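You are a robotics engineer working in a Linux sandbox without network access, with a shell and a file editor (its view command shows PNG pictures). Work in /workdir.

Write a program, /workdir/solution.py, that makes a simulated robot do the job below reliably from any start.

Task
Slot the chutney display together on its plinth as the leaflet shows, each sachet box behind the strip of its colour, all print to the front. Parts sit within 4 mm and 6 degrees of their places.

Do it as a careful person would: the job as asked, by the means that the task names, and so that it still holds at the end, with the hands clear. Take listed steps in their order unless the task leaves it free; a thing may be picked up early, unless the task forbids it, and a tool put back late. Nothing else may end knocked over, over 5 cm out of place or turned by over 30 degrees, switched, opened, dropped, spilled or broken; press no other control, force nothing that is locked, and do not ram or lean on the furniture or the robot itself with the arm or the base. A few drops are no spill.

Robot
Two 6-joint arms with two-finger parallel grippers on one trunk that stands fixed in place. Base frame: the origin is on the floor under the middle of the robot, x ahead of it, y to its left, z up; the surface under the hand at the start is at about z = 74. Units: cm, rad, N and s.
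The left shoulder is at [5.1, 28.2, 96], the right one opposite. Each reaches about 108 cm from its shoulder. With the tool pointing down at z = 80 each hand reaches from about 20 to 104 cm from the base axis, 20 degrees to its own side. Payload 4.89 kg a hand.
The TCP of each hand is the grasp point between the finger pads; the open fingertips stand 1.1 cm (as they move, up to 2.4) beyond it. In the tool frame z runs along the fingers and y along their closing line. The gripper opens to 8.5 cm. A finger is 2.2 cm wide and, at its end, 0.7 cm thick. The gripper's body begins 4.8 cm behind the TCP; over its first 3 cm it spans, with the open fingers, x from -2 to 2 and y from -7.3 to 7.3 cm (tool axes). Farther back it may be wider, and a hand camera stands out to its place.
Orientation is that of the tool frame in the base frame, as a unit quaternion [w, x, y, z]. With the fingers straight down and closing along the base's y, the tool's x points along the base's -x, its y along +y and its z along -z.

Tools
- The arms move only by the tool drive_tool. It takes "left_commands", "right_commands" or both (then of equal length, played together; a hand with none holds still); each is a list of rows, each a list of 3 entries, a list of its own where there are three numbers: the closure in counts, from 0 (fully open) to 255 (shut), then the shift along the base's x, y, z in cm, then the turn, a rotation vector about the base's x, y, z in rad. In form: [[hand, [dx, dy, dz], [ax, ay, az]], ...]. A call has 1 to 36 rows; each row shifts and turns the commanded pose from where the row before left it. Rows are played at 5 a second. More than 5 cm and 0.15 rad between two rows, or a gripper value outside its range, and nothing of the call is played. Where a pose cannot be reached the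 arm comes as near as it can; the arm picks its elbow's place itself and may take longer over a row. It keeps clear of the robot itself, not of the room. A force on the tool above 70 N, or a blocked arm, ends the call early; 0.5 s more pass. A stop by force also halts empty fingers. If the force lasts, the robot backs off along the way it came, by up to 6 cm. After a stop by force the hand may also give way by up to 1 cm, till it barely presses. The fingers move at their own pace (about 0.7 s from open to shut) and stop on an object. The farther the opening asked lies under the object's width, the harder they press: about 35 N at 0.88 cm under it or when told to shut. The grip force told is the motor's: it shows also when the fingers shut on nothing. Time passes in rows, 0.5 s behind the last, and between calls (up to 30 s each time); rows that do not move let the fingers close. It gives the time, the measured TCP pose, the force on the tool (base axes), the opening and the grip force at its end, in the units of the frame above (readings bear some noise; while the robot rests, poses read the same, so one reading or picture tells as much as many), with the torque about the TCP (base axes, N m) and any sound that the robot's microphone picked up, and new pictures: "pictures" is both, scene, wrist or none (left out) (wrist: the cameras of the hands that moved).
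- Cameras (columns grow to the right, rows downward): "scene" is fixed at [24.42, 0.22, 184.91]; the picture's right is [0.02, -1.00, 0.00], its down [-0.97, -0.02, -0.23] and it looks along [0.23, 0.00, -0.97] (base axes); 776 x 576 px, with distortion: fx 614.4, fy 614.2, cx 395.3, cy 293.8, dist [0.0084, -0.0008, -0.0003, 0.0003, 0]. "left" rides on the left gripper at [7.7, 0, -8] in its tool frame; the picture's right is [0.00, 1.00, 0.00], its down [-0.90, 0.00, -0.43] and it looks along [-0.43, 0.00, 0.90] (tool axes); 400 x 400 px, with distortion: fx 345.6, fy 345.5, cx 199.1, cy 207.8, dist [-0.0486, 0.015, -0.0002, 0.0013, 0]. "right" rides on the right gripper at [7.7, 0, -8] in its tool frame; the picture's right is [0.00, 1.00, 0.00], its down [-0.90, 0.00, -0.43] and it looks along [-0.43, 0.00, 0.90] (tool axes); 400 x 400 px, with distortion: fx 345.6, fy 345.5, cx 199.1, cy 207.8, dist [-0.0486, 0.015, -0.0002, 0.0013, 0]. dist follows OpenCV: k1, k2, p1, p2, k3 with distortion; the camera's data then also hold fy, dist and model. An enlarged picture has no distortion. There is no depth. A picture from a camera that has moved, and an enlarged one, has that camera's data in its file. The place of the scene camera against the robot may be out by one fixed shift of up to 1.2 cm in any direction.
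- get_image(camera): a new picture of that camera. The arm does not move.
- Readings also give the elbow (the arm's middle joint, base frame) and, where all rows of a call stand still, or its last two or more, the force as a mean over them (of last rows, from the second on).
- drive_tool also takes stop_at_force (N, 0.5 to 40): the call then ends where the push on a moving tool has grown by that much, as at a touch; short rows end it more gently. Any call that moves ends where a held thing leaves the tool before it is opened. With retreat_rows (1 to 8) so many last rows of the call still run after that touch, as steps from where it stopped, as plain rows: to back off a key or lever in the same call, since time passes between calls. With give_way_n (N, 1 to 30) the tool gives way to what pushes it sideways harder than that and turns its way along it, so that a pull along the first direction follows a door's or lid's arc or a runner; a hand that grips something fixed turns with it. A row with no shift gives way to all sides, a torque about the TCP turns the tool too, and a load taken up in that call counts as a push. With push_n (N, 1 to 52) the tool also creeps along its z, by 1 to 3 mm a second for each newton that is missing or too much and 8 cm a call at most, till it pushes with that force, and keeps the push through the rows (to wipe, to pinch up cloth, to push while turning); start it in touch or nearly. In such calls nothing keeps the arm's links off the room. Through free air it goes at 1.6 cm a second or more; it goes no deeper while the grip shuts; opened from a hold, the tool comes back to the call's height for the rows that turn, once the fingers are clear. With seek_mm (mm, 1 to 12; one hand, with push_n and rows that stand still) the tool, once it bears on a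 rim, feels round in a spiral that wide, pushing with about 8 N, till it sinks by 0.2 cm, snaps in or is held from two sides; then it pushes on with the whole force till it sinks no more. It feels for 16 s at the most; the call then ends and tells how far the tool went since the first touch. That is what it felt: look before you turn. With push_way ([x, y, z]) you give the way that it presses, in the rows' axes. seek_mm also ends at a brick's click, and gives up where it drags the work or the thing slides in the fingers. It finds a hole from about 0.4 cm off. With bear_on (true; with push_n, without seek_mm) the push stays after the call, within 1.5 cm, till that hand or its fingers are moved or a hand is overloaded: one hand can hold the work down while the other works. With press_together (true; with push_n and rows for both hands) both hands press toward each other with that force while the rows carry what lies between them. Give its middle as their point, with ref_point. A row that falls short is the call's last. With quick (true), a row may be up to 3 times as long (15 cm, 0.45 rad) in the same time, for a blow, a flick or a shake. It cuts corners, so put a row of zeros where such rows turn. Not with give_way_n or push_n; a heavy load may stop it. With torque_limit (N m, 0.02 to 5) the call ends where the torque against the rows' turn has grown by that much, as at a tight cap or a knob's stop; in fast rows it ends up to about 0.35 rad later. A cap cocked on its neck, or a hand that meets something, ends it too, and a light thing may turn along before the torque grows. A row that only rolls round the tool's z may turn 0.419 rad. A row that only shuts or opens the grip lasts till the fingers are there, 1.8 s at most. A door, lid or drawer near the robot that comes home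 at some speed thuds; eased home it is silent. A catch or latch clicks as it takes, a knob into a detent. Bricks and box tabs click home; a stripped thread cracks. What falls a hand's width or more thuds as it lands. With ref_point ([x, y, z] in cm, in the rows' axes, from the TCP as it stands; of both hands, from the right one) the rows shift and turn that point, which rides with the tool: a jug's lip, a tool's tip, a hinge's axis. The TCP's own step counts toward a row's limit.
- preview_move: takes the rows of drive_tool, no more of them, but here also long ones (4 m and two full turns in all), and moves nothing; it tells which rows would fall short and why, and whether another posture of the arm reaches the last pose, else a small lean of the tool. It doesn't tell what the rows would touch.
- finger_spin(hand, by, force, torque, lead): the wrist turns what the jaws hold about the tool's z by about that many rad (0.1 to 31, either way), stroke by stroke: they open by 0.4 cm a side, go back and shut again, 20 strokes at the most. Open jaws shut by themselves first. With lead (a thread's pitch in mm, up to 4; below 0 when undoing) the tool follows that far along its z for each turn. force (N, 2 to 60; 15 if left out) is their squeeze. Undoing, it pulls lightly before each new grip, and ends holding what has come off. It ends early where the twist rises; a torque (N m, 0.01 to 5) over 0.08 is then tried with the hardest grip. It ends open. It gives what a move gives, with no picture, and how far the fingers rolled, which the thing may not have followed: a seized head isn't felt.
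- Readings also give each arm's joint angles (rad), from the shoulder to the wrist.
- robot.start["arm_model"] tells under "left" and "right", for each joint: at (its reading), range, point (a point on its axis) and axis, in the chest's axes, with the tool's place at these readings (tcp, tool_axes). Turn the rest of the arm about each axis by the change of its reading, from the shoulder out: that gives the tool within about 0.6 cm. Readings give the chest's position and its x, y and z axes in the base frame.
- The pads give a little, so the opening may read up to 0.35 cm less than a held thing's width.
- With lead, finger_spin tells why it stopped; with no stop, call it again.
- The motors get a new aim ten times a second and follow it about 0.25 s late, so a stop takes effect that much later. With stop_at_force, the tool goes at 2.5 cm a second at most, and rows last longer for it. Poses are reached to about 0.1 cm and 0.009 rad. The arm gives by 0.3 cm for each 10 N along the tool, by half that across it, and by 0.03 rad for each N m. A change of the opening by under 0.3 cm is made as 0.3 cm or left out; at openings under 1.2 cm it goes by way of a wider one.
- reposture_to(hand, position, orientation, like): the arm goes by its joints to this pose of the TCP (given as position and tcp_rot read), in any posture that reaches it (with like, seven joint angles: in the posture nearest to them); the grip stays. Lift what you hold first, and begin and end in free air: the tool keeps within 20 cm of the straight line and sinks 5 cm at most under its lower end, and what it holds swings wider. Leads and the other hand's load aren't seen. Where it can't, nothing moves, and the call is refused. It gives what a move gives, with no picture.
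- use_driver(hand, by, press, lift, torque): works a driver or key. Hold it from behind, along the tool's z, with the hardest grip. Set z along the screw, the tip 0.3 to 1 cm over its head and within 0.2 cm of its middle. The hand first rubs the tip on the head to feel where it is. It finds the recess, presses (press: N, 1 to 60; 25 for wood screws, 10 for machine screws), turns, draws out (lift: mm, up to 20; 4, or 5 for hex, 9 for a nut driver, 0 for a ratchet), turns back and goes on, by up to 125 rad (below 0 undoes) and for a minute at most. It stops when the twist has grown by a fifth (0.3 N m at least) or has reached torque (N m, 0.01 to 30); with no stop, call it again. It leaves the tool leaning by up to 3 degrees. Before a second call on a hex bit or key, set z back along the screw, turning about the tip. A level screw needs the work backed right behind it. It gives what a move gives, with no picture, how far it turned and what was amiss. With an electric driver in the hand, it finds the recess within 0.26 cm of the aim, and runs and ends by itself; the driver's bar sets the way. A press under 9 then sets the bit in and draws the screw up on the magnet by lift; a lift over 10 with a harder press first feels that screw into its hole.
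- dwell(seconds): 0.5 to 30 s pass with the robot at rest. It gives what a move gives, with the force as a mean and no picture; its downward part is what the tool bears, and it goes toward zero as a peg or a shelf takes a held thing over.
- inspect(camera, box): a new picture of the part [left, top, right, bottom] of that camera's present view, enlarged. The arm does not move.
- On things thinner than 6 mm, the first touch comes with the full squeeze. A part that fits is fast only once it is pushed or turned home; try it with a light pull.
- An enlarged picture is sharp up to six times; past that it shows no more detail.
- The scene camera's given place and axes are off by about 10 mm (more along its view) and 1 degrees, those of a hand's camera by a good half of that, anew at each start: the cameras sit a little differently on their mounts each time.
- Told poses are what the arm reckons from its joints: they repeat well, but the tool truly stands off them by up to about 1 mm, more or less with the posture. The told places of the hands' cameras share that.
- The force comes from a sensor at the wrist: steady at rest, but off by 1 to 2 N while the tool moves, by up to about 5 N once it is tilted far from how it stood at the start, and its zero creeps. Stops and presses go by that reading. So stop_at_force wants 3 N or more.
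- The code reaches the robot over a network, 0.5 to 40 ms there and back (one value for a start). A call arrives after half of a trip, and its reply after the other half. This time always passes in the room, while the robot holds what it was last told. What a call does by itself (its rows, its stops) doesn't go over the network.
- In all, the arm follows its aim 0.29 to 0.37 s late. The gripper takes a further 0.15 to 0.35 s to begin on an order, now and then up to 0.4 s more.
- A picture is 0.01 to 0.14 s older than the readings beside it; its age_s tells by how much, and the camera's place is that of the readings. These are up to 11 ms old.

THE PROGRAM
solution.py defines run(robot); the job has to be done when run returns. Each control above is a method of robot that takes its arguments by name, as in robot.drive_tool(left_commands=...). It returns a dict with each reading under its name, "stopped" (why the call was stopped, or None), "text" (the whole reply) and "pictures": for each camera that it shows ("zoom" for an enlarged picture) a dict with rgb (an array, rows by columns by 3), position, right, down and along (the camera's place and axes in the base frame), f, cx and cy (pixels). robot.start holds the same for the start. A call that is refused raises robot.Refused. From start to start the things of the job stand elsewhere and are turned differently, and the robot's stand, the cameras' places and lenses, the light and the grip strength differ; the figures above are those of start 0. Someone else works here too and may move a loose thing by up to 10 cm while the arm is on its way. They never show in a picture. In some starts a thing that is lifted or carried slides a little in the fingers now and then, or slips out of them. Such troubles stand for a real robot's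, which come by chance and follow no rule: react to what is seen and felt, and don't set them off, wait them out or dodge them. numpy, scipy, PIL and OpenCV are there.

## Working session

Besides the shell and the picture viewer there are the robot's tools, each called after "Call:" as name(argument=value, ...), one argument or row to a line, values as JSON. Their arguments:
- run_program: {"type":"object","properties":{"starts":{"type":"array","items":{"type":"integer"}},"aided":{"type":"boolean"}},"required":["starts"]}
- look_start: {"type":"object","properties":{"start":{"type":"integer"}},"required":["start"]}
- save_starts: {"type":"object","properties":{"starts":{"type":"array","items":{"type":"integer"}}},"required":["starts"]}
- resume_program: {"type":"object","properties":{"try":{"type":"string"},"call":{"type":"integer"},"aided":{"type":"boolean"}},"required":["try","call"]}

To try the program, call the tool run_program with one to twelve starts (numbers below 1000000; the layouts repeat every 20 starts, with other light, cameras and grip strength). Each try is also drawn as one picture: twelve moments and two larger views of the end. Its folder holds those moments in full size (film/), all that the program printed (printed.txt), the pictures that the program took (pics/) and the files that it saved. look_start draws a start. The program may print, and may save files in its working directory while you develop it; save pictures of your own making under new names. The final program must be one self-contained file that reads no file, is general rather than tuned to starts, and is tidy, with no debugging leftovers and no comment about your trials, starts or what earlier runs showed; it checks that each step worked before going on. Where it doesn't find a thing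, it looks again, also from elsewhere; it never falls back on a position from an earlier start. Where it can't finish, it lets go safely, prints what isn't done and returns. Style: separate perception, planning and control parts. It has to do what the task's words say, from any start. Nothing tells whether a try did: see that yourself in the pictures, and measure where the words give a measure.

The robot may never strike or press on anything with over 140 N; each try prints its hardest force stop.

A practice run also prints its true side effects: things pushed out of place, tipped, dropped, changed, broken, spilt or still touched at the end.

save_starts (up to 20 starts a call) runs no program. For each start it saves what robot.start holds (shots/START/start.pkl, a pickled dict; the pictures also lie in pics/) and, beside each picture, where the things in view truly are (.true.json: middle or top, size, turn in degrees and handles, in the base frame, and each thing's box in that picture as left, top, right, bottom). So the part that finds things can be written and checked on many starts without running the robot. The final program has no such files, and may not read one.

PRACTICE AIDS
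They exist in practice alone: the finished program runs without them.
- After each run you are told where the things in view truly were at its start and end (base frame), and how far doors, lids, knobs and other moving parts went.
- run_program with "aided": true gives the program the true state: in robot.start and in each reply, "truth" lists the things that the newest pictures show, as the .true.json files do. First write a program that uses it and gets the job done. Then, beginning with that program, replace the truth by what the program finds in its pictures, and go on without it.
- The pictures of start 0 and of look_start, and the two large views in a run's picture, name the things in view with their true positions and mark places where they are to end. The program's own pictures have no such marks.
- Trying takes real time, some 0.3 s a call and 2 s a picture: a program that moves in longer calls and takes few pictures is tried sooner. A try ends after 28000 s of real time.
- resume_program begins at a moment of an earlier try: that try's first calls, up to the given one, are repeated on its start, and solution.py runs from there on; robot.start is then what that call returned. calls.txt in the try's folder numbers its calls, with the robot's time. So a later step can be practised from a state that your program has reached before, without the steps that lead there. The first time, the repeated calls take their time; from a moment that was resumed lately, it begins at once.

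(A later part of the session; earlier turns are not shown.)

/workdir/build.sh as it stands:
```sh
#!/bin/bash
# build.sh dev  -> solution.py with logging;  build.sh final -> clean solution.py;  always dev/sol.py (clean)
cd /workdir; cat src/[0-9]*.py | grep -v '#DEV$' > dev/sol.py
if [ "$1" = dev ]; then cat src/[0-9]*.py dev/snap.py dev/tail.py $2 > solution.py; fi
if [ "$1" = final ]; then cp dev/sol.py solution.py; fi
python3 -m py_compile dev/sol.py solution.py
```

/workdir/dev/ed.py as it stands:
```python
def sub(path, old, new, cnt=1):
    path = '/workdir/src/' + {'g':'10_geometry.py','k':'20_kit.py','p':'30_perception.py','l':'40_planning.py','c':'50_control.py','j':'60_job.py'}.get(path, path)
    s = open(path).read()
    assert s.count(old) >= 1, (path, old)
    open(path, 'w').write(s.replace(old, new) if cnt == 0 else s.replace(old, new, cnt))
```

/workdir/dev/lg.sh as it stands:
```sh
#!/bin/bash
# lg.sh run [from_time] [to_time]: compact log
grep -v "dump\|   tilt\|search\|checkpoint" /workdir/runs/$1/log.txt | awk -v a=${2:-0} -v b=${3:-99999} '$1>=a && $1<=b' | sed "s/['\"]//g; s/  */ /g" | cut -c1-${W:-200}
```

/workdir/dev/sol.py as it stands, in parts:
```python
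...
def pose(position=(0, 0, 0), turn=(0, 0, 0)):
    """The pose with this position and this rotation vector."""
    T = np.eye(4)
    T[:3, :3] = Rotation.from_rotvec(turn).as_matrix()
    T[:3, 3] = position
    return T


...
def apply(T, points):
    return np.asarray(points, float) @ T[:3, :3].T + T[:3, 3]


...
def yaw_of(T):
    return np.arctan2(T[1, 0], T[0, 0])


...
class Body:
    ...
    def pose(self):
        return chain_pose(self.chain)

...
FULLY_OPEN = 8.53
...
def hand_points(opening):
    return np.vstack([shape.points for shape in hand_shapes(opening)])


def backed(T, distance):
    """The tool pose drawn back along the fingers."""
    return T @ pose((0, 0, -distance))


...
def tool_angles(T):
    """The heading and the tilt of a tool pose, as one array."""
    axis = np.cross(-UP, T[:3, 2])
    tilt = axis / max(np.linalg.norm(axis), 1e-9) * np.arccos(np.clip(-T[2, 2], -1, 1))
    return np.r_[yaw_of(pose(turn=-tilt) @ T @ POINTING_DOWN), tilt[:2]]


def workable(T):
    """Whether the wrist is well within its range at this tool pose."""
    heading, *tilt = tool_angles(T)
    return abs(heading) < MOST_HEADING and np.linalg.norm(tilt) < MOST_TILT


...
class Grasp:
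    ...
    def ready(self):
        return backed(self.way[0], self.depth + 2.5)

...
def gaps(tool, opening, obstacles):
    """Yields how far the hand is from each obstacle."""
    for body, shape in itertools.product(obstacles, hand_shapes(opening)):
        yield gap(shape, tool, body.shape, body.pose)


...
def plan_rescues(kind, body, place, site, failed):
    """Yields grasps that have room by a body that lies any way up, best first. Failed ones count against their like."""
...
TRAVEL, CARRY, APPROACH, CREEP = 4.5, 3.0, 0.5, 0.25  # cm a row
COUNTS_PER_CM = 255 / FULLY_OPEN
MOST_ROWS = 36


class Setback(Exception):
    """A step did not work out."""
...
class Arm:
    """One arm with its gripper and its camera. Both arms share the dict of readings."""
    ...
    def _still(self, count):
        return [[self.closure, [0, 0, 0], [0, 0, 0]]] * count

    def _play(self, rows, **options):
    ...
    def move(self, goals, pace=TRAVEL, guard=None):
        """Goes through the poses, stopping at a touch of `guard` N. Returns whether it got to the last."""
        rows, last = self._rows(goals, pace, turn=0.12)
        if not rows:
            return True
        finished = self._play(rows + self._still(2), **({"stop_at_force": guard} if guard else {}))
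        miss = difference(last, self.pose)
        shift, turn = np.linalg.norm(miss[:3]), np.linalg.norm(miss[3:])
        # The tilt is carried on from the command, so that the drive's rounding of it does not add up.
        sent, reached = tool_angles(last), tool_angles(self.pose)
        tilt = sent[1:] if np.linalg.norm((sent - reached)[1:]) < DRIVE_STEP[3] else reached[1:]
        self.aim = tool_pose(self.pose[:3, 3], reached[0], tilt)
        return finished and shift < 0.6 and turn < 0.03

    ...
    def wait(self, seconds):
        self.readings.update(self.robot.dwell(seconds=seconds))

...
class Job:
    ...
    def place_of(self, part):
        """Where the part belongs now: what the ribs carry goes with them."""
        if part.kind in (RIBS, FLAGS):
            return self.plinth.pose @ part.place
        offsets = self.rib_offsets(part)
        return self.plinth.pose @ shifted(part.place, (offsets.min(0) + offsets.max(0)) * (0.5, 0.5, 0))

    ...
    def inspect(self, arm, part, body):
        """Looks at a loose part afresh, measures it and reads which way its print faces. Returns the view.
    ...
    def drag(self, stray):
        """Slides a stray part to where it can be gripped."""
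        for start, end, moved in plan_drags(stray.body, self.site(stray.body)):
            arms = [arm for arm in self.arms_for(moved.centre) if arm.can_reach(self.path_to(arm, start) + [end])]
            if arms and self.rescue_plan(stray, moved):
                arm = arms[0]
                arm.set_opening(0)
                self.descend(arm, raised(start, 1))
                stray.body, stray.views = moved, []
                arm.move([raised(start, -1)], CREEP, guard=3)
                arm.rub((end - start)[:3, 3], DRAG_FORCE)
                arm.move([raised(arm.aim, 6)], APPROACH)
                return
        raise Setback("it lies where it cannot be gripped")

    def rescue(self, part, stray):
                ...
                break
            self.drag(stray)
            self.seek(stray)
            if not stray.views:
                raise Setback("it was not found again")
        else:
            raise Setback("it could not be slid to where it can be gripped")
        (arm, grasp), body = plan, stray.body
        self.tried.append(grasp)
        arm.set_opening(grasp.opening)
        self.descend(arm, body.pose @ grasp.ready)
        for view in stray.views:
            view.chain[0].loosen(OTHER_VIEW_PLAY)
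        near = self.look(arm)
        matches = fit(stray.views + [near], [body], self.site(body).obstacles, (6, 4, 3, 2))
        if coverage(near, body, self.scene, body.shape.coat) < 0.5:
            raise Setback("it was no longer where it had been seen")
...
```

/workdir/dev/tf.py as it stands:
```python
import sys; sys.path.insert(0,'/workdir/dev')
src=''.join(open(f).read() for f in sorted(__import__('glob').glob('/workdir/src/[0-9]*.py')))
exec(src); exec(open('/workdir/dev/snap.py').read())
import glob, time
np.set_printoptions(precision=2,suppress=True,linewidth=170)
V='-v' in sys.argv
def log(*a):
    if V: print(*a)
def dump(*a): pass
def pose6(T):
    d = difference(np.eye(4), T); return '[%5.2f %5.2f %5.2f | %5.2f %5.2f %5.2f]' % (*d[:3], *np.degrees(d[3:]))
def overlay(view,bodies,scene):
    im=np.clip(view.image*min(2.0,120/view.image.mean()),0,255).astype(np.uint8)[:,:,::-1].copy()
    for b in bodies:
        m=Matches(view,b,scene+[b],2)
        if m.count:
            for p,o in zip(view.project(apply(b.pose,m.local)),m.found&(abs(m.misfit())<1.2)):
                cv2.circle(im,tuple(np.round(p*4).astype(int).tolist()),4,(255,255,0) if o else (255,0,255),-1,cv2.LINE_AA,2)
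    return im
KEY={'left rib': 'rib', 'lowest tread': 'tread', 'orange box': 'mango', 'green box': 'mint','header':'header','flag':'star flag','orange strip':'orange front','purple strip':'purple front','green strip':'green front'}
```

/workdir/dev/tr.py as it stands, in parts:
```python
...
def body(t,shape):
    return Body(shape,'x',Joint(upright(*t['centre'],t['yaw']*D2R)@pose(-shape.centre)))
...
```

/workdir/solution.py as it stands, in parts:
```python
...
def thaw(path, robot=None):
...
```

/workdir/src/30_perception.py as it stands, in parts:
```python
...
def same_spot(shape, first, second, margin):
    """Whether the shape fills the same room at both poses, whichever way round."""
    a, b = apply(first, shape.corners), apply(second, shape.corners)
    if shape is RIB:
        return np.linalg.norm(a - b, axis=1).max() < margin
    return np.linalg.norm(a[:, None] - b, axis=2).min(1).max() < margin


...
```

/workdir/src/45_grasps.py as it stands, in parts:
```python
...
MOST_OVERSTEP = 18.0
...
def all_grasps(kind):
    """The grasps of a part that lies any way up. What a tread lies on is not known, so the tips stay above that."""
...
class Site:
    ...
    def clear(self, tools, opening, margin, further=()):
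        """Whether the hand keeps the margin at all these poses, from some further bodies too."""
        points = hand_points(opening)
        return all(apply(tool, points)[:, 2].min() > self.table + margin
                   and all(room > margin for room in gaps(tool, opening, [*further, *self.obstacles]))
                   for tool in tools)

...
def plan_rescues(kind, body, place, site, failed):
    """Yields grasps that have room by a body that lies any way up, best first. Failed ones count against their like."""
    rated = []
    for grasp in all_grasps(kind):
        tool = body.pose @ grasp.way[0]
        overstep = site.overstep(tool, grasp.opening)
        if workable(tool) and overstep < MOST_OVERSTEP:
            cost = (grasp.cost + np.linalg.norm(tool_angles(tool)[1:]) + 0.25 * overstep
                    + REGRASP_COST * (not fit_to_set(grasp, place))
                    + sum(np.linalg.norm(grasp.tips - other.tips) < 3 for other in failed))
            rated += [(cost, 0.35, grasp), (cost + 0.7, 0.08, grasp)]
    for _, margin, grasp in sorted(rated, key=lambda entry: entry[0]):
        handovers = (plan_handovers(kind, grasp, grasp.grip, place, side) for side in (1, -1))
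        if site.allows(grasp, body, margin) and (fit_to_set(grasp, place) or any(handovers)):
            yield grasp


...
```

View /workdir/runs/049_start15/d075.jpg

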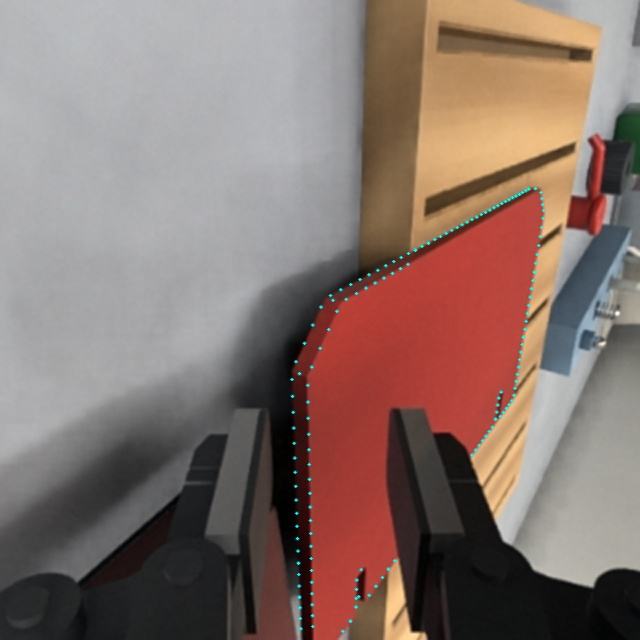

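```bash
cd /workdir && cat > dev/tq.py <<'EOF'
exec(open('/workdir/dev/tf.py').read())
job=thaw('/workdir/runs/049_start15/c0617.pkl')
st=job.strays[0]; body=st.body
print('stand',job.stand.pose[:3,3],np.degrees(yaw_of(job.stand.pose)))
site=job.site(body)
for i,g in enumerate(itertools.islice(plan_rescues(st.part.kind,body,job.place_of(st.part),site,[]),12)):
    way=[body.pose@T for T in g.way]; ready=body.pose@g.ready
    print(i,g.tips,round(g.cost,2),g.opening,np.degrees(tool_angles(way[0])),way[0][:3,3],ready[:3,3])
    if i==0:
        for T in [ready]+way:
            print('   ',T[:3,3],[(str(o.colour),round(min(gaps(T,g.opening,[o])),2)) for o in site.obstacles[:6]], 'tab %.2f'%(apply(T,hand_points(g.opening))[:,2].min()-job.table))
EOF
python3 dev/tq.py; W=330 dev/lg.sh 049_start15 950 982 | cut -c1-330
```

```text
stand [55.17 28.26 73.92] -100.58713953717395
0 [ 9.1  0.  11. ] 2.35 2.5906778478743213 [-10.04  54.12  -9.59] [45.3  11.81 77.29] [44.75  8.67 79.53]
    [44.75  8.67 79.53] [('wood', np.float64(7.62)), ('gold', np.float64(2.14)), ('orange', np.float64(1.21)), ('cream', np.float64(2.08)), ('orange', np.float64(2.43)), ('maroon', np.float64(1.45))] tab 2.55
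    [45.3  11.81 77.29] [('wood', np.float64(3.74)), ('gold', np.float64(0.3)), ('orange', np.float64(0.71)), ('cream', np.float64(1.52)), ('orange', np.float64(2.38)), ('maroon', np.float64(0.67))] tab 0.31
    [45.33 11.98 77.54] [('wood', np.float64(3.7)), ('gold', np.float64(0.3)), ('orange', np.float64(0.7)), ('cream', np.float64(1.52)), ('orange', np.float64(2.38)), ('maroon', np.float64(0.68))] tab 0.55
    [45.36 12.14 80.1 ] [('wood', np.float64(5.17)), ('gold', np.float64(1.09)), ('orange', np.float64(0.87)), ('cream', np.float64(1.72)), ('orange', np.float64(2.38)), ('maroon', np.float64(1.55))] tab 3.11
    [45.44 12.6  82.62] [('wood', np.float64(6.1)), ('gold', np.float64(2.18)), ('orange', np.float64(1.22)), ('cream', np.float64(3.11)), ('orange', np.float64(2.38)), ('maroon', np.float64(3.89))] tab 5.63
    [45.58 13.36 85.07] [('wood', np.float64(7.38)), ('gold', np.float64(3.65)), ('orange', np.float64(2.43)), ('cream', np.float64(3.8)), ('orange', np.float64(2.38)), ('maroon', np.float64(6.29))] tab 8.08
    [45.76 14.41 87.4 ] [('wood', np.float64(8.83)), ('gold', np.float64(5.83)), ('orange', np.float64(3.6)), ('cream', np.float64(5.56)), ('orange', np.float64(3.19)), ('maroon', np.float64(8.61))] tab 10.41
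    [46.   15.73 89.58] [('wood', np.float64(9.18)), ('gold', np.float64(7.5)), ('orange', np.float64(5.57)), ('cream', np.float64(7.62)), ('orange', np.float64(4.74)), ('maroon', np.float64(10.86))] tab 12.60
1 [ 9.1  0.  11. ] 2.61 3.107106781186547 [-10.04  44.27  -7.84] [45.38 12.23 77.5 ] [44.9   9.52 80.26]
2 [ 9.1  0.  11. ] 2.87 3.871130607249509 [-10.04  34.42  -6.1 ] [45.48 12.81 77.66] [45.09 10.61 80.86]
 950 stand [0.2 0.34 0.48 0.35 0.28 0.26 0.23]
 950 silhouettes [651.17 651.05 650.95 650.49 650.21 649.37]
 950 silhouettes [650.73 649.92 648.72 648.38 648.35 647.56]
 950 guess 0.94/687 cover 0.98 print 1.0 turned 0.0 [51.54 21.53 76.16] False
 950 guess 0.95/713 cover 0.98 print 1.0 turned 0.0 [51.54 21.52 76.14] True
 950 guess 0.94/689 cover 0.98 print -1.0 turned 3.1 [51.54 21.53 76.16] False
 950 guess 0.95/713 cover 0.98 print -1.0 turned 3.1 [51.54 21.52 76.14] True
 950 guess 0.66/249 cover 0.96 print -1.0 turned 3.1 [51.54 21.54 76.17] False
 950 guess 0.66/248 cover 0.96 print -1.0 turned 3.1 [51.54 21.53 76.15] True
 950 guess 0.66/247 cover 0.96 print 1.0 turned 3.1 [51.54 21.54 76.17] False
 950 guess 0.66/247 cover 0.96 print 1.0 turned 3.1 [51.54 21.53 76.15] True
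 950 LOCATED header red [51.54 21.52 76.14] yaw -100.0 tilt 90.0 ERR rel [-0.14 0.01 0.01] yaw -0.6 tilt 90 plinth [ 0.02 -0.02 -0.07]
 976 support 1.00/151 ERR rel [-0.23 0.07 0.02] yaw -0.6 tilt 90 plinth [ 0.02 -0.02 -0.07]
 976 grasp red [51.61 21.61 76.15] yaw -100.0 tilt 90.0 opening 2.6 width 0.5 [ 9.1 0. 11. ] False 7 [-10.04 54.12 -9.59]
 980 left stopped: stopped in row 9 (left hand): the force on the tool changed by as much [45.12, 11.38, 77.56] [0.4, 1.2, -0.4] 2.56
 980 SETBACK header the fingers touched something on their way in
 980 at [(left, array([45.12, 11.38, 77.56]), 2.56), (right, array([ 42.05, -46.02, 113.82]), 8.53)]
```

```bash
cd /workdir && cat > /tmp/exp.py <<'EOF'
def experiment(robot):
    readings = dict(robot.start)
    arm = Arm.__new__(Arm); arm.robot, arm.readings, arm.name, arm.side = robot, readings, 'left', 1
    arm.aim = arm.pose; arm.closure = int(round((FULLY_OPEN - 2.59) * COUNTS_PER_CM)); arm.load = None; arm.lost_hold = False
    print(arm.pose[:3, 3], arm.force, readings['left_joint angles'])
    start = arm.aim
    for i in range(1, 9):
        arm.move([backed(start, -0.48 * i)], CREEP)
        arm.wait(0.5)
        print(i, np.round(arm.pose[:3, 3], 2), arm.force, readings['left_wrist_torque'])
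        if i in (3, 7):
            p = robot.inspect(camera='scene', box=[300, 200, 480, 380])['pictures']['zoom']
            cv2.imwrite('z%d.png' % i, p['rgb'][:, :, ::-1])
    for k in range(3):
        arm.move([start], APPROACH)
        ok = arm.move([backed(start, -3.8)], APPROACH, guard=6)
        print('guard', ok, arm.pose[:3, 3], readings['text'][:200])
EOF
./build.sh dev /tmp/exp.py
```

```text
(no output)
```

Call:
resume_program(
  try="049_start15",
  call=616,
  aided=true,
)

```text
start 15: the program ran to its end; ended at 1010 s after 24 calls; force stops 0; side effects: none; picture: runs/050_start15/film.png
truly, at the start (base frame, cm): display plinth middle [57.5, -4.1, 75.2], turned -94.0 degrees; stepped rib middle [60.1, 27.2, 84.0], turned -101.0 degrees; stepped rib middle [65.0, 26.3, 84.0], turned -101.0 degrees; stepped rib middle [69.9, 25.4, 84.0], turned -101.0 degrees; display tread middle [42.6, -34.2, 75.6], turned -101.0 degrees; orange front strip middle [45.3, 30.0, 77.6], turned -101.0 degrees; mango sachet box middle [67.6, -29.4, 76.8], turned -88.0 degrees; display tread middle [50.7, -35.8, 75.6], turned -101.0 degrees; green front strip middle [50.3, 29.1, 77.6], turned -101.0 degrees; mint sachet box middle [41.3, 0.5, 76.8], turned -103.0 degrees; display tread middle [58.9, -37.3, 75.6], turned -101.0 degrees; purple front strip middle [40.4, 30.9, 77.6], turned -101.0 degrees; date sachet box middle [72.5, -32.0, 76.8], turned -90.0 degrees; red header board middle [55.2, 28.2, 81.1], turned -101.0 degrees; star flag middle [68.5, -45.3, 85.2], turned -76.0 degrees; coriander sauce bottle middle [58.8, -59.2, 84.2], turned -140.0 degrees
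truly, at the end (base frame, cm): display plinth middle [57.5, -4.1, 75.2], turned -94.0 degrees; stepped rib middle [58.1, 3.4, 83.9], turned -4.0 degrees; stepped rib middle [57.6, -4.1, 83.9], turned -4.0 degrees; stepped rib middle [57.1, -11.6, 83.9], turned -4.0 degrees; display tread middle [51.3, -3.7, 80.6], turned -94.0 degrees; orange front strip middle [48.5, -3.6, 79.8], turned -94.0 degrees; mango sachet box middle [51.3, -3.7, 83.7], turned -94.0 degrees; display tread middle [57.3, -4.2, 85.1], turned -94.0 degrees; green front strip middle [54.6, -4.0, 84.3], turned -94.0 degrees; mint sachet box middle [57.3, -4.2, 88.2], turned -94.0 degrees; display tread middle [63.3, -4.5, 89.6], turned -94.0 degrees; purple front strip middle [60.6, -4.4, 88.8], turned -94.0 degrees; date sachet box middle [63.3, -4.5, 92.7], turned -94.0 degrees; red header board middle [51.5, 21.4, 76.2], turned -100.0 degrees; star flag middle [68.5, -45.3, 85.2], turned -76.0 degrees; board stand middle [55.2, 28.2, 75.0], turned -101.0 degrees
[44.67  8.69 79.53] [0.9 1.6 0.6] [0.768, 0.7, 0.0, 1.695, 1.733, 2.313, 0.853]
1 [44.77  9.02 79.23] [1.5 1.8 0.5] [-0.28, 0.02, 0.15]
2 [44.79  9.44 78.99] [0.8 1.1 0.7] [-0.26, -0.05, 0.09]
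3 [44.87  9.86 78.67] [0.8 1.3 0.4] [-0.25, -0.05, 0.09]
4 [44.93 10.26 78.38] [ 0.8  0.8 -0.1] [-0.15, -0.05, 0.09]
5 [45.06 10.66 78.23] [-0.6  1.   1.2] [-0.31, -0.1, -0.04]
6 [45.01 10.9  77.84] [-0.1  1.8  1.8] [-0.39, -0.06, 0.09]
7 [45.11 11.39 77.57] [-2.2  0.   1.6] [-0.24, -0.24, -0.17]
8 [45.11 11.75 77.29] [-3.3 -1.1  2.1] [-0.22, -0.31, -0.28]
guard False [44.9   8.95 79.27] time: 1002.3
left_position: [44.9, 8.95, 79.27]
left_tcp_rot: [0.038, 0.074, 0.886, 0.455]
left_contact_force: [0.8, 2.2, 1.5]
left_wrist_torque: [-0.42, -0.06, 0.09]
left_width: 2.56
left_grip_force:
guard True [45.1  11.7  77.44] time: 1006.2
left_position: [45.1, 11.7, 77.44]
left_tcp_rot: [0.044, 0.079, 0.886, 0.455]
left_contact_force: [-1.1, 0.4, 1.3]
left_mean force: [-0.97, 0.33, 1.29]
left_wrist_torque: [-0.24, -0.17, -
guard False [44.81  9.03 79.22] time: 1010.1
left_position: [44.81, 9.03, 79.22]
left_tcp_rot: [0.043, 0.078, 0.887, 0.454]
left_contact_force: [0.8, 0.9, 0.4]
left_wrist_torque: [-0.2, -0.04, 0.09]
left_width: 2.56
left_grip_force:
```

```bash
cd /workdir && ls runs/050_start15 runs/050_start15/film && python3 -c "
import cv2,numpy as np
a=[cv2.imread('runs/050_start15/z%d.png'%i) for i in (3,7)]
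cv2.imwrite('/tmp/v.png',np.hstack([cv2.resize(x,(560,560)) for x in a]))
"
```

```text
runs/050_start15:
calls.txt
film
film.png
log.txt
pics
printed.txt
solution.py
z3.png
z7.png

runs/050_start15/film:
00_0s.png
01_40s.png
02_81s.png
03_125s.png
04_180s.png
05_247s.png
06_308s.png
07_431s.png
08_594s.png
09_734s.png
10_868s.png
11_1010s.png
```

View /tmp/v.png

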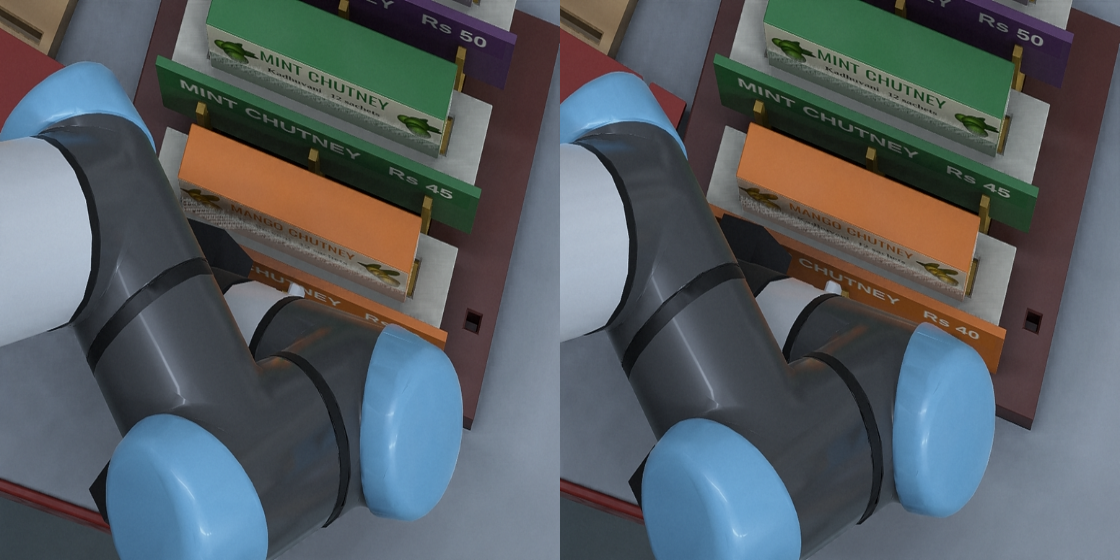

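```bash
cd /workdir && cat > /tmp/e.py <<'EOF'
import sys; sys.path.insert(0,'/workdir/dev')
from ed import sub
sub('45_grasps.py','''    """Yields grasps that have room by a body that lies any way up, best first. Failed ones count against their like."""
    rated = []
    for grasp in all_grasps(kind):
        tool = body.pose @ grasp.way[0]
        overstep = site.overstep(tool, grasp.opening)
        if workable(tool) and overstep < MOST_OVERSTEP:
''','''    """Yields grasps that have room by a body that lies any way up, best first.

    failed lists grasps and where the body lay for them. They are not repeated there, and count against their like.
    """
    spent = [grasp for grasp, T in failed if same_spot(kind.shape, T, body.pose, 1.0)]
    rated = []
    for grasp in all_grasps(kind):
        tool = body.pose @ grasp.way[0]
        overstep = site.overstep(tool, grasp.opening)
        if workable(tool) and overstep < MOST_OVERSTEP and grasp not in spent:
''')
sub('45_grasps.py','< 3 for other in failed))','< 3 for other, _ in failed))')
sub('j','self.tried.append(grasp)','self.tried.append((grasp, body.pose))')
sub('j','''        raise Setback("it lies where it cannot be gripped")''','''        self.tried.clear()
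        raise Setback("it lies where it cannot be gripped")''')
sub('c','''        finished = self._play(rows + self._still(2), **({"stop_at_force": guard} if guard else {}))
''','''        allowance = FORCE_ERROR * np.linalg.norm(tool_angles(self.aim)[1:])
        finished = self._play(rows + self._still(2), **({"stop_at_force": guard + allowance} if guard else {}))
''')
sub('c','''MOST_ROWS = 36
''','''MOST_ROWS = 36
FORCE_ERROR = 3.0  # of the wrist's sensor, in N for each rad that the tool is tilted
''')
EOF
python3 /tmp/e.py; grep -n -A6 "def same_spot" src/*.py; grep -n -A14 "^def coverage" src/30_perception.py; for r in 049_start13 049_start18 048_start9; do echo == $r; grep -B7 "no longer where" runs/$r/log.txt | grep -v -E "preview|guess|silhou" | cut -c1-170; done
```

```text
src/30_perception.py:351:def same_spot(shape, first, second, margin):
src/30_perception.py-352-    """Whether the shape fills the same room at both poses, whichever way round."""
src/30_perception.py-353-    a, b = apply(first, shape.corners), apply(second, shape.corners)
src/30_perception.py-354-    if shape is RIB:
src/30_perception.py-355-        return np.linalg.norm(a - b, axis=1).max() < margin
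src/30_perception.py-356-    return np.linalg.norm(a[:, None] - b, axis=2).min(1).max() < margin
src/30_perception.py-357-
359:def coverage(view, body, scene, paint=None):
360-    """The share of the body's visible painted surface near its edges that has its colour."""
361-    shape = body.shape
362-    facing = ((apply(inverse(body.pose), view.eye) - shape.rims) * shape.normals).sum(2) > 0
363-    points = apply(body.pose, shape.rims[facing & (paint or shape.paint)(*shape.rims.T).T & body.exposed])
364-    points = points[view.sees(points, set(scene) | {body})]
365-    if not len(points):
366-        return 0.0
367-    return float(np.mean(sample(cv2.dilate(view.likeness(body.colour), disc(1)), view.project(points)[None]) > 0.3))
368-
369-
370-def print_share(view, body, scene):
371-    """The share of print on the long face that the view sees, and whether that is the face towards -y.
372-
373-    None where the view shows too little of either face.
== 049_start13
 1191 LOCATED flag yellow [ 57.3  -31.38  75.1 ] yaw -93.6 tilt 86.2 ERR rel [-0.03 -0.06  0.2 ] yaw -0.1 tilt 86 plinth [-0.03 -0.02 -0.09]
 1191    dump 86 relocate
 1217    dump 87 rescue
 1217    support 0.98/100 ERR rel [-0.09 -0.07  0.05] yaw -0.1 tilt 86 plinth [-0.03 -0.02 -0.09]
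 1217 SETBACK flag it was no longer where it had been seen
== 049_start18
  371    dump 30 refit
  371    support ['0.59/77/1.00']
  371 inspect cream [ 64.37 -27.52  75.49] yaw -91.3 tilt 0.2 False 0 1
  374 search: missing [('flag', 1)]
  378 search: missing [('flag', 1)]
  381 search: missing [('flag', 1)]
  384 search: missing []
  384 SETBACK top tread it was no longer where it had been seen
--
 1084 LOCATED flag yellow [ 61.84 -35.02  74.98] yaw -86.3 tilt 86.8 ERR rel [ 0.05 -0.12  0.29] yaw -0.6 tilt 87 plinth [ 0.06  0.03 -0.21]
 1084    dump 84 relocate
 1110    dump 85 rescue
 1110    support 0.98/104 ERR rel [-0.   -0.19  0.16] yaw -0.6 tilt 87 plinth [ 0.06  0.03 -0.21]
 1110 SETBACK flag it was no longer where it had been seen
== 048_start9
  519    dump 35 refit
  519    support ['0.28/37/0.84']
  519 inspect cream [ 58.24 -32.66  75.66] yaw 98.3 tilt 0.2 False 0 1
  525 search: missing [('top tread', 1), ('orange box', 1), ('purple box', 1), ('flag', 1)]
  529 search: missing [('flag', 1)]
  534 search: missing [('flag', 1)]
  536 search: missing []
  536 SETBACK top tread it was no longer where it had been seen
```

```bash
cd /workdir && python3 -c "
import cv2,numpy as np
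a=[cv2.imread(f) for f in ('runs/049_start13/d087.jpg','runs/049_start18/d085.jpg','runs/049_start18/d030.jpg','runs/048_start9/d035.jpg')]
print([x.shape for x in a])
a=[cv2.resize(x,(520,520)) for x in a]
cv2.imwrite('/tmp/v.png',np.vstack([np.hstack(a[:2]),np.hstack(a[2:])]))
"; grep -n -B2 -A12 "^FLAG = " src/20_kit.py; grep -n "coat" src/*.py; grep -n -A22 "^def refit" src/30_perception.py;  grep -n -A12 "^def confirmed" src/30_perception.py
```

```text
[(640, 640, 3), (640, 640, 3), (640, 640, 3), (640, 640, 3)]
99-BOX = box_shape(2.8, 5.6)
100-SQUEEZED_BOX, FLATTENED_BOX = box_shape(2.66, 5.6), box_shape(2.8, 5.06)  # the carton gives in the grip
101:FLAG = flag_shape()
102-STAND = stand_shape()
103-
104-
105-@dataclass(frozen=True, eq=False)
106-class Kind:
107-    """What is common to parts of one shape, and how they are handled."""
108-    shape: Shape
109-    rest: float       # height of its foot over the table where it is stored
110-    sunk: float       # how much of it a holder or its own shadow hides there
111-    grip: tuple       # where the fingertips go; a negative x is mirrored to the side away from the camera
112-    width: float      # between the pads
113-    squeeze: float    # how far under that width the fingers are sent
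src/10_geometry.py:164:    its colour, whichever way its print faces; the anchor is such a point near the top. coat tells where
src/10_geometry.py:168:    def __init__(self, prisms, spacing=0.5, marks=(), paint=lambda x, y, z: z > -1, coat=None, anchor=None,
src/10_geometry.py:170:        self.prisms, self.paint, self.coat, self.print_area = prisms, paint, coat, print_area
src/20_kit.py:71:                 coat=lambda x, y, z: (np.abs(x) < 7.45) & ((y > 0.05 - depth / 2) | (z < 1.7)))
src/35_fallen.py:33:        coloured = self.shape.coat(*points.T) if self.shape.coat else slice(None)
src/60_job.py:437:        if coverage(near, body, self.scene, body.shape.coat) < 0.5:
522:def refit(views, bodies, scene, reaches):
523-    """Measures loose bodies anew. Returns those that the views bear out; the others keep their poses."""
524-    for body in bodies:
525-        body.chain[0].loosen(lies_loose(body.shape))
526-    matches = fit(views, bodies, scene, reaches)
527-    dump("refit", views, matches); log("   support", ["%.2f/%d/%.2f" % (*support(matches, b, view=v), coverage(v, b, scene)) for b in bodies for v in views])  #DEV
528-    found = [body for body in bodies if confirmed(views, matches, body, scene)]
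529-    for body in bodies:
530-        if body not in found:
531-            body.chain[0].T = body.chain[0].prior
532-    return found
533-
534-
535-def face_print_forward(view, body, scene):
536-    """Turns the body's pose round if its print is on the face towards +y. Returns whether it could tell."""
537-    seen = print_share(view, body, scene)
538-    log("   print", seen)  #DEV
539-    if seen is None:
540-        return False
541-    share, front = seen
542-    if (share > 0.04) != front and body.shape is not FLAG:
543-        body.chain[0].T = body.pose @ HALF_TURN
544-    return True
398:def confirmed(views, matches, body, scene):
399-    """Whether each view bears the fitted body out by its edges and its colour."""
400-    for view in views:
401-        share, hits = support(matches, body, view=view)
402-        if share < 0.6 or hits < 15 or coverage(view, body, scene) < 0.72:
403-            return False
404-    return True
405-
406-
407-def well_shown(view, body):
408-    """Whether most of the body is in the picture, and more of it than an edge."""
409-    shape = body.shape
410-    eye = unit(apply(inverse(body.pose), view.eye) - shape.centre)
```

View /tmp/v.png

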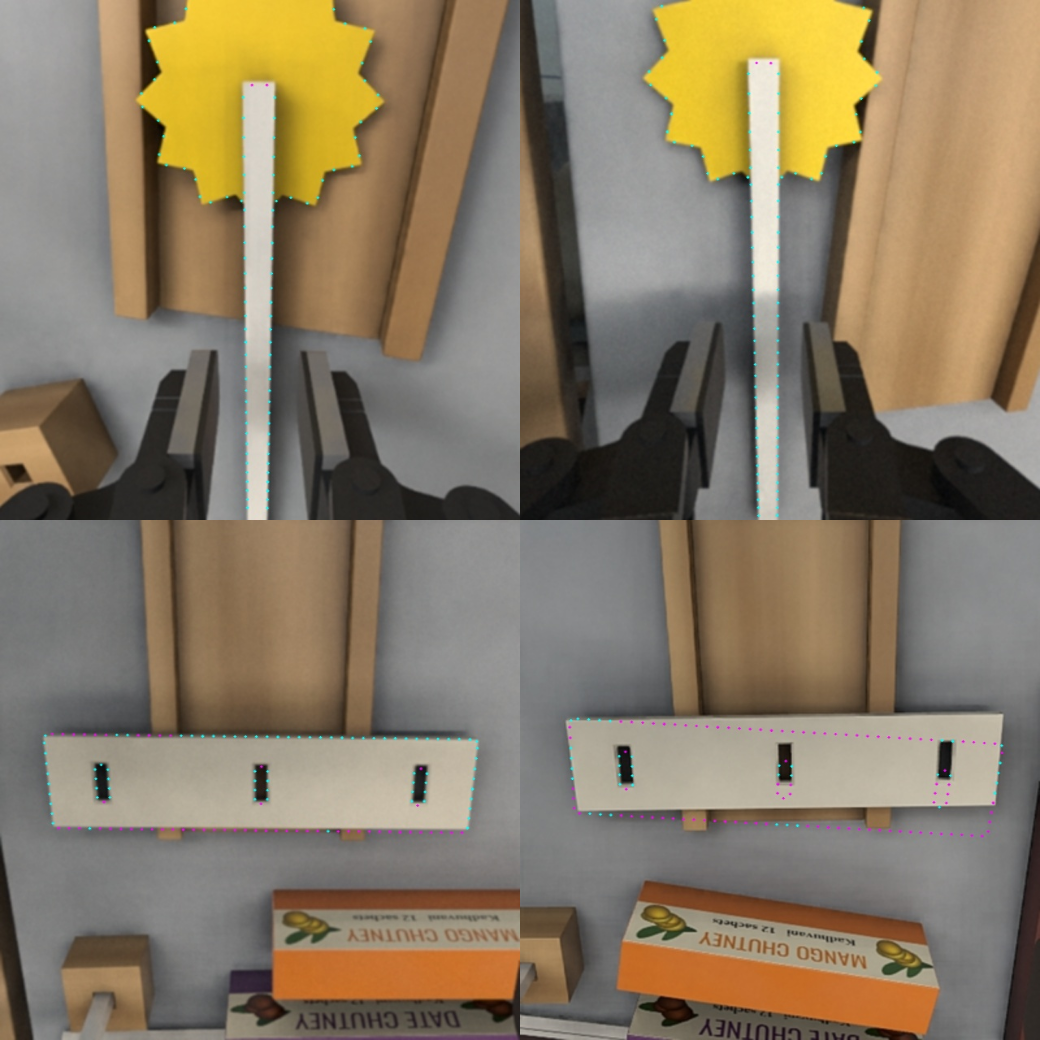

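```bash
cd /workdir && grep -n -A14 "^def flag_shape" src/20_kit.py; sed -n 160,208p src/10_geometry.py; grep -n -A45 "^class View" src/30_perception.py | head -90; grep -n "checkpoint" runs/049_start13/log.txt | tail -4; ls runs/049_start13/pics | tail -22 | grep png | tr '\n' ' '
```

```text
85:def flag_shape():
86-    angles = np.arange(24) * np.pi / 12
87-    radii = np.where(np.arange(24) % 2, 2.7, 3.4)
88-    star = np.column_stack([radii * np.sin(angles), 18.0 + radii * np.cos(angles)])
89-    return Shape([Prism(star, 1, -0.7, -0.4), block((-0.4, 0.4), (-0.4, 0.4), (0, 18.4))],
90-                 paint=lambda x, y, z: y < -0.41,
91-                 anchor=(0, -0.55, 20.2), print_area=(-1.8, 1.8, 17.0, 19.0))
92-
93-
94-PLINTH = plinth_shape()
95-RIB = rib_shape()
96-TREAD = tread_shape()
97-STRIP = slotted_shape(6.0, STRIP_SLOT, print_from=3.0)
98-HEADER = slotted_shape(13.0, HEADER_SLOT, print_from=7.0, corner=1.5)
99-BOX = box_shape(2.8, 5.6)
class Shape:
    """Prisms, with points strung along their edges.

    marks are further edges on their faces. paint tells, from x, y and z, where the part surely shows
    its colour, whichever way its print faces; the anchor is such a point near the top. coat tells where
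    it does once that way is known. print_area is the printed rectangle (x and z ranges) of the face towards -y.
    """

    def __init__(self, prisms, spacing=0.5, marks=(), paint=lambda x, y, z: z > -1, coat=None, anchor=None,
                 print_area=None):
        self.prisms, self.paint, self.coat, self.print_area = prisms, paint, coat, print_area
        self.lower = np.min([prism.lower for prism in prisms], axis=0)
        self.upper = np.max([prism.upper for prism in prisms], axis=0)
        self.centre = (self.lower + self.upper) / 2
        self.radius = np.linalg.norm(self.upper - self.centre)
        self.thickness = min((prism.upper - prism.lower).min() for prism in prisms)
        self.corners = np.array(list(itertools.product(*zip(self.lower, self.upper))))
        self.anchor = np.array(anchor or (*self.centre[:2], self.upper[2]), float)
        rows = []
        for a, b, first, second in itertools.chain(marks, *(prism.edges() for prism in prisms)):
            length = np.linalg.norm(b - a)
            if length > 0.3:
                count = max(1, round(length / spacing))
                for k in range(count):
                    rows.append((a + (b - a) * (k + 0.5) / count, (b - a) / length, first, second))
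        self.points, self.tangents, *normals = np.array(rows).transpose(1, 0, 2)
        self.painted = paint(*self.points.T)
        self.normals = np.array(normals)
        self.rims = self.points - 0.15 * self.normals[::-1]  # by each point, one on either face

    def hides(self, points, eye):
        return np.any([prism.hides(points, eye) for prism in self.prisms], axis=0)

    def distance(self, points):
        return np.min([prism.distance(points) for prism in self.prisms], axis=0)


def block(x, y, z):
    """A cuboid, given by its ranges along the three axes."""
    return Prism(rectangle(*x, *y), 2, *z)


def gap(first, at, second, other_at):
    """The least distance between two shapes at these poses."""
    T = inverse(other_at) @ at
    apart = np.linalg.norm(apply(T, first.centre) - second.centre) - first.radius - second.radius
    if apart > 3:
        return apart
    return min(second.distance(apply(T, first.points)).min(), first.distance(apply(inverse(T), second.points)).min())
93:class View:
94-    """A picture of a hand camera. Its chain is the told pose and the error of the mount.
95-
96-    The screens are the robot's own parts that may stand in the picture. Without a tint, the
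97-    camera's colour cast is taken from the picture itself.
98-    """
99-
100-    def __init__(self, picture, mount, screens=(), tint=None):
101-        self.focal = np.array([picture["f"], picture.get("fy", picture["f"])])
102-        self.middle = np.array([picture["cx"], picture["cy"]])
103-        self.lens = np.array([[self.focal[0], 0, self.middle[0]], [0, self.focal[1], self.middle[1]], [0, 0, 1]])
104-        told = pose_from_axes(*(picture[key] for key in ("position", "right", "down", "along")))
105-        self.chain = (Joint(pose(told[:3, 3], turn_of(told))), mount)
106-        self.screens = list(screens)
107-        self.tint = table_tint(picture["rgb"]) if tint is None else tint
108-        image = cv2.GaussianBlur(picture["rgb"].astype(np.float32), (0, 0), 0.6) / np.float32(self.tint)
109-        self.size = np.array(image.shape[1::-1])
110-        if "dist" in picture:
111-            maps = cv2.initUndistortRectifyMap(self.lens, np.array(picture["dist"], float), None, self.lens,
112-                                               image.shape[1::-1], cv2.CV_32FC1)
113-            image = np.maximum(sample(image, np.dstack(maps)), 0)
114-        self.image = image
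115-        self.hsv = cv2.cvtColor(cv2.GaussianBlur(image, (0, 0), 0.7), cv2.COLOR_RGB2HSV)
116-        self._likeness = {}
117-
118-    @property
119-    def pose(self):
120-        return chain_pose(self.chain)
121-
122-    @property
123-    def eye(self):
124-        return self.pose[:3, 3]
125-
126-    def project(self, points):
127-        """Pixels of points in the base frame."""
128-        local = apply(inverse(self.pose), points)
129-        return self.middle + self.focal * local[..., :2] / np.maximum(local[..., 2:], 0.1)
130-
131-    def cast(self, pixels, height):
132-        """The points at this height that the pixels show."""
133-        rays = np.column_stack([(pixels - self.middle) / self.focal, np.ones(len(pixels))]) @ self.pose[:3, :3].T
134-        return self.eye + rays * (height - self.eye[2]) / np.minimum(rays[:, 2:], -0.05)
135-
136-    def frames(self, pixels, margin=3):
137-        return np.all((pixels > margin) & (pixels < self.size - 1 - margin), axis=-1)
138-
503: 1161    checkpoint 702 setback
504: 1169    checkpoint 705 flag
529: 1217    checkpoint 729 setback
530: 1230    checkpoint 731 flag
825_left.png 837_zoom.png 838_left.png 842_zoom.png 843_left.png 849_zoom.png 850_left.png 853_zoom.png 854_left.png 858_left.png 861_right.png 
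```

```bash
cd /workdir && cat src/35_fallen.py
```

```text
# ---- Parts that have fallen ----

ANY_PLAY = (0.6, 0.6, 0.6, 0.06, 0.06, 0.06)


def unexplained(view, colour, scene, table):
    """For each pixel: 1 where it has the colour and no known body accounts for that, -1 where it lacks it."""
    mask = cv2.morphologyEx((view.likeness(colour) > 0.4).astype(np.uint8), cv2.MORPH_CLOSE, disc(3))
    known = np.zeros_like(mask)
    alike = [body for body in scene if body.colour == colour]
    known[rows, columns] = ~view.sees(view.cast(np.column_stack([columns, rows]), table), alike)
    return np.where(mask, 1.0 - cv2.dilate(known, disc(2)), -1.0).astype(np.float32)


class Silhouettes:
    """Rates poses of a part near a spot by how much unexplained colour they cover in some views."""

    SPAN = (56, 56, 26)  # of the room that is searched, in cells of 1 cm

    def __init__(self, views, part, scene, spot):
        self.views, self.shape = views, part.kind.shape
        self.rng = np.random.default_rng(0)
        self.corner = spot - np.array(self.SPAN) * (0.5, 0.5, 0)
        self.cells = self.corner + np.indices(self.SPAN).reshape(3, -1).T + 0.5
        self.visible = [view.sees(self.cells, scene) for view in views]
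        self.worth = [unexplained(view, part.colour, scene, spot[2]) for view in views]
        solid = self.shape.prisms[0]
        self.middle = (solid.lower + solid.upper) / 2
        points, areas = np.array(list(solid.patches(0.7 if self.shape is FLAG else 1.2))).transpose(1, 0, 2)
        coloured = self.shape.coat(*points.T) if self.shape.coat else slice(None)
        self.points, self.areas = points[coloured], areas[coloured]

    def _worth_at(self, k, points):
        pixels = np.clip(self.views[k].project(points) + 0.5, 0, self.views[k].size - 1).astype(int)
        return self.worth[k][pixels[..., 1], pixels[..., 0]]

    def likely_cells(self):
        """The cells that show the colour in the most views."""
        votes = sum(visible * self._worth_at(k, self.cells) for k, visible in enumerate(self.visible))
        return self.cells[votes >= min(votes.max(), 0.7 * len(self.views))]

    def rate(self, middles, turns):
        """Scores poses, each given by the middle of the coloured solid and a rotation."""
        back = turns.as_matrix().transpose(0, 2, 1)
        points = middles[:, None] + (self.points - self.middle) @ back
        cells = np.ravel_multi_index((points - self.corner).astype(int).T, self.SPAN, mode="clip").T
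        scores = 0
        for k, view in enumerate(self.views):
            eyes = np.einsum("nij,nj->ni", back, view.eye - middles)
            facing = eyes @ self.areas.T - ((self.points - self.middle) * self.areas).sum(1)
            worth = np.where(self.visible[k][cells], self._worth_at(k, points), -0.05)
            scores += (np.maximum(facing, 0) * worth).sum(1) / np.linalg.norm(eyes, axis=1) ** 3
        lowest = middles[:, 2] + ((self.shape.corners - self.middle) @ back)[..., 2].min(1)
        return scores - 0.01 * np.maximum(self.corner[2] - 0.7 - lowest, 0)

    def score(self, T):
        return self.rate(apply(T, [self.middle]), Rotation.from_matrix([T[:3, :3]]))[0]

    def improve(self, turns, sway):
        """The best poses that come of these rotations, put at likely cells and changed at random.

        sway tells how freely they turn about their three axes.
        """
        brood = 30
        middles = self.rng.choice(self.likely_cells(), len(turns))
        scores = self.rate(middles, turns)
        for keep, step in zip([40] * 4 + [16] * 6 + [6] * 12, np.geomspace(2.0, 0.1, 22)):
            parents = np.repeat(np.argsort(-scores)[:keep], brood)
            noise = self.rng.normal(0, step, (len(parents), 6)) * (self.rng.random((len(parents), 6)) < 0.5)
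            noise[::brood] = 0
            middles = middles[parents] + noise[:, :3]
            turns = turns[parents] * Rotation.from_rotvec(noise[:, 3:] * sway)
            scores = self.rate(middles, turns)
            best = scores.reshape(keep, brood).argmax(1) + brood * np.arange(keep)
            middles, turns, scores = middles[best], turns[best], scores[best]
        log("   silhouettes", 1000 * np.sort(scores)[::-1])  #DEV
        return [pose(middles[k], turns[k].as_rotvec()) @ pose(-self.middle) for k in np.argsort(-scores)]

    def search(self, last):
        """Up to three likely poses: one that is tipped no more than the last known one, and two that lie any way."""
        count = 2000
        alike = (Rotation.from_rotvec(self.rng.normal(0, (0.03, 0.03, 0.2), (count, 3)))
                 * Rotation.from_matrix(last[:3, :3]))
        toppled = alike * Rotation.from_rotvec(self.rng.uniform(-2, 2, (count, 1)) * (1, 0, 0))
        tumbled = Rotation.from_quat(self.rng.normal(size=(count, 4)))
        poses = self.improve(alike, 0.02)[:1]
        for T in self.improve(Rotation.concatenate([toppled, tumbled]), (0.2, 0.1, 0.1)):
            if len(poses) < 3 and not any(same_spot(self.shape, T, other, 1.5) for other in poses):
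                poses.append(T)
        return poses


def twins(shape):
    """The turns of a shape that leave the silhouette of its coloured solid about the same."""
    if shape is RIB:
        return [np.eye(4)]
    solid = shape.prisms[0]
    middle = (solid.lower + solid.upper) / 2
    count = 12 if shape is FLAG else 2
    return [pose(middle, (0, 2 * np.pi * k / count, 0)) @ flip @ pose(-middle)
            for k in range(count) for flip in (np.eye(4), HALF_TURN)]


def print_agrees(views, body, scene):
    """From 1, where the views show print on the body's front only, to -1, where they show it on its back."""
    if body.shape.print_area is None or body.shape is FLAG:
        return 0
    seen = [print_share(view, body, scene) for view in views]
    votes = [1 if (share > 0.04) == front else -1 for share, front in filter(None, seen)]
    return np.mean(votes) if votes else 0


def levelled(body, levels):
    """The body laid flat on the face that is nearly at the bottom, and on the nearest of these levels if one is near."""
    T, shape = body.pose, body.shape
    axis = np.abs(T[2, :3]).argmax()
    middle = body.centre
    T = pose(middle, np.cross(T[:3, axis] * np.sign(T[2, axis]), UP)) @ pose(-middle) @ T
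    drop = min(np.array(levels) - apply(T, shape.corners)[:, 2].min(), key=abs)
    play = np.r_[ANY_PLAY[:3], np.where(np.arange(3) == axis, ANY_PLAY[3:], 0.002)]
    if abs(drop) < 0.35:
        T, play[axis] = raised(T, drop), 0.01
    return Body(shape, body.colour, Joint(T, play))


def locate(views, part, last, scene, spot):
    """The body of a part that lies any way up near a spot on the table, or None. last is its last known pose."""
    shape, silhouettes = part.kind.shape, Silhouettes(views, part, scene, spot)
    poses = silhouettes.search(last)
    fullest = max(0.002, *map(silhouettes.score, poses))

    def evidence(guess, reaches):
        matches = fit(views, [guess], scene, reaches)
        return sum(2 * match.hits - match.count for match in matches), support(matches, guess)[0]

    guesses = [Body(shape, part.colour, Joint(T @ twin, ANY_PLAY)) for T in poses for twin in twins(shape)
               if silhouettes.score(T @ twin) > 0.2 * fullest]
    guesses = sorted(guesses, key=lambda guess: evidence(guess, (12, 8)), reverse=True)[:8]
    rated = []
    for free in guesses:
        free.chain[0].loosen(ANY_PLAY)
        for level in (False, True):
            guess = levelled(free, spot[2] + np.array([0, TREADS.rest, STAND_TOP, PLINTH_TOP])) if level else free
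            weight, share = evidence(guess, (7, 5, 3, 2))
            cover = silhouettes.score(guess.pose) / fullest
            turned = np.linalg.norm(difference(last, guess.pose)[3:])
            log("      guess %.2f/%d cover %.2f print %.1f turned %.1f" % (share, weight, cover, print_agrees(views, guess, scene), turned), guess.centre, level)  #DEV
            if share > 0.57 and weight > 50 and cover > 0.3:
                likelihood = 0.5 + 0.5 * cover + 0.2 * print_agrees(views, guess, scene) + 0.25 * level - 0.08 * turned
                rated.append((weight * likelihood, guess))
    if not rated:
        return None
    return max(rated, key=lambda entry: entry[0])[1]


def patches_of(view, colour, scene, table):
    """The spots on the table where the view shows a patch of the colour that no known body accounts for."""
    mask = (unexplained(view, colour, scene, table) > 0.5).astype(np.uint8)
    _, _, stats, middles = cv2.connectedComponentsWithStats(cv2.morphologyEx(mask, cv2.MORPH_OPEN, disc(2)))
    spots = view.cast(middles[1:], table)
    areas = stats[1:, cv2.CC_STAT_AREA] * (np.linalg.norm(spots - view.eye, axis=1) / view.focal[0]) ** 2
    return list(spots[areas > 8])


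def find_stand(views, slot, table, scene):
    """The stand, from the pose of a board in any one of its slots; None where the views do not show it."""
    guesses = [Body(STAND, "wood", Joint(upright(*slot[:2, 3], table, yaw_of(slot)) @ pose((0, y, 0)),
                                         (0.5, 0.5, 0.01, 0.001, 0.001, 0.03))) for y in STAND_SLOTS]
    top = np.array([point for point, area in STAND.prisms[0].patches(1.0) if area[2] > 0])
    shares = np.zeros(len(guesses))
    for (k, guess), view in itertools.product(enumerate(guesses), views):
        points = apply(guess.pose, top)
        wood = sample(view.likeness("wood"), view.project(points)[None])[0]
        shares[k] += np.mean(view.sees(points, scene) * (wood - 0.2)) / len(views)
    log("   stand", shares)  #DEV
    stand = guesses[shares.argmax()]
    fit(views, [stand], scene, (8, 5, 3, 2))
    return stand if shares.max() > 0.05 else None
```

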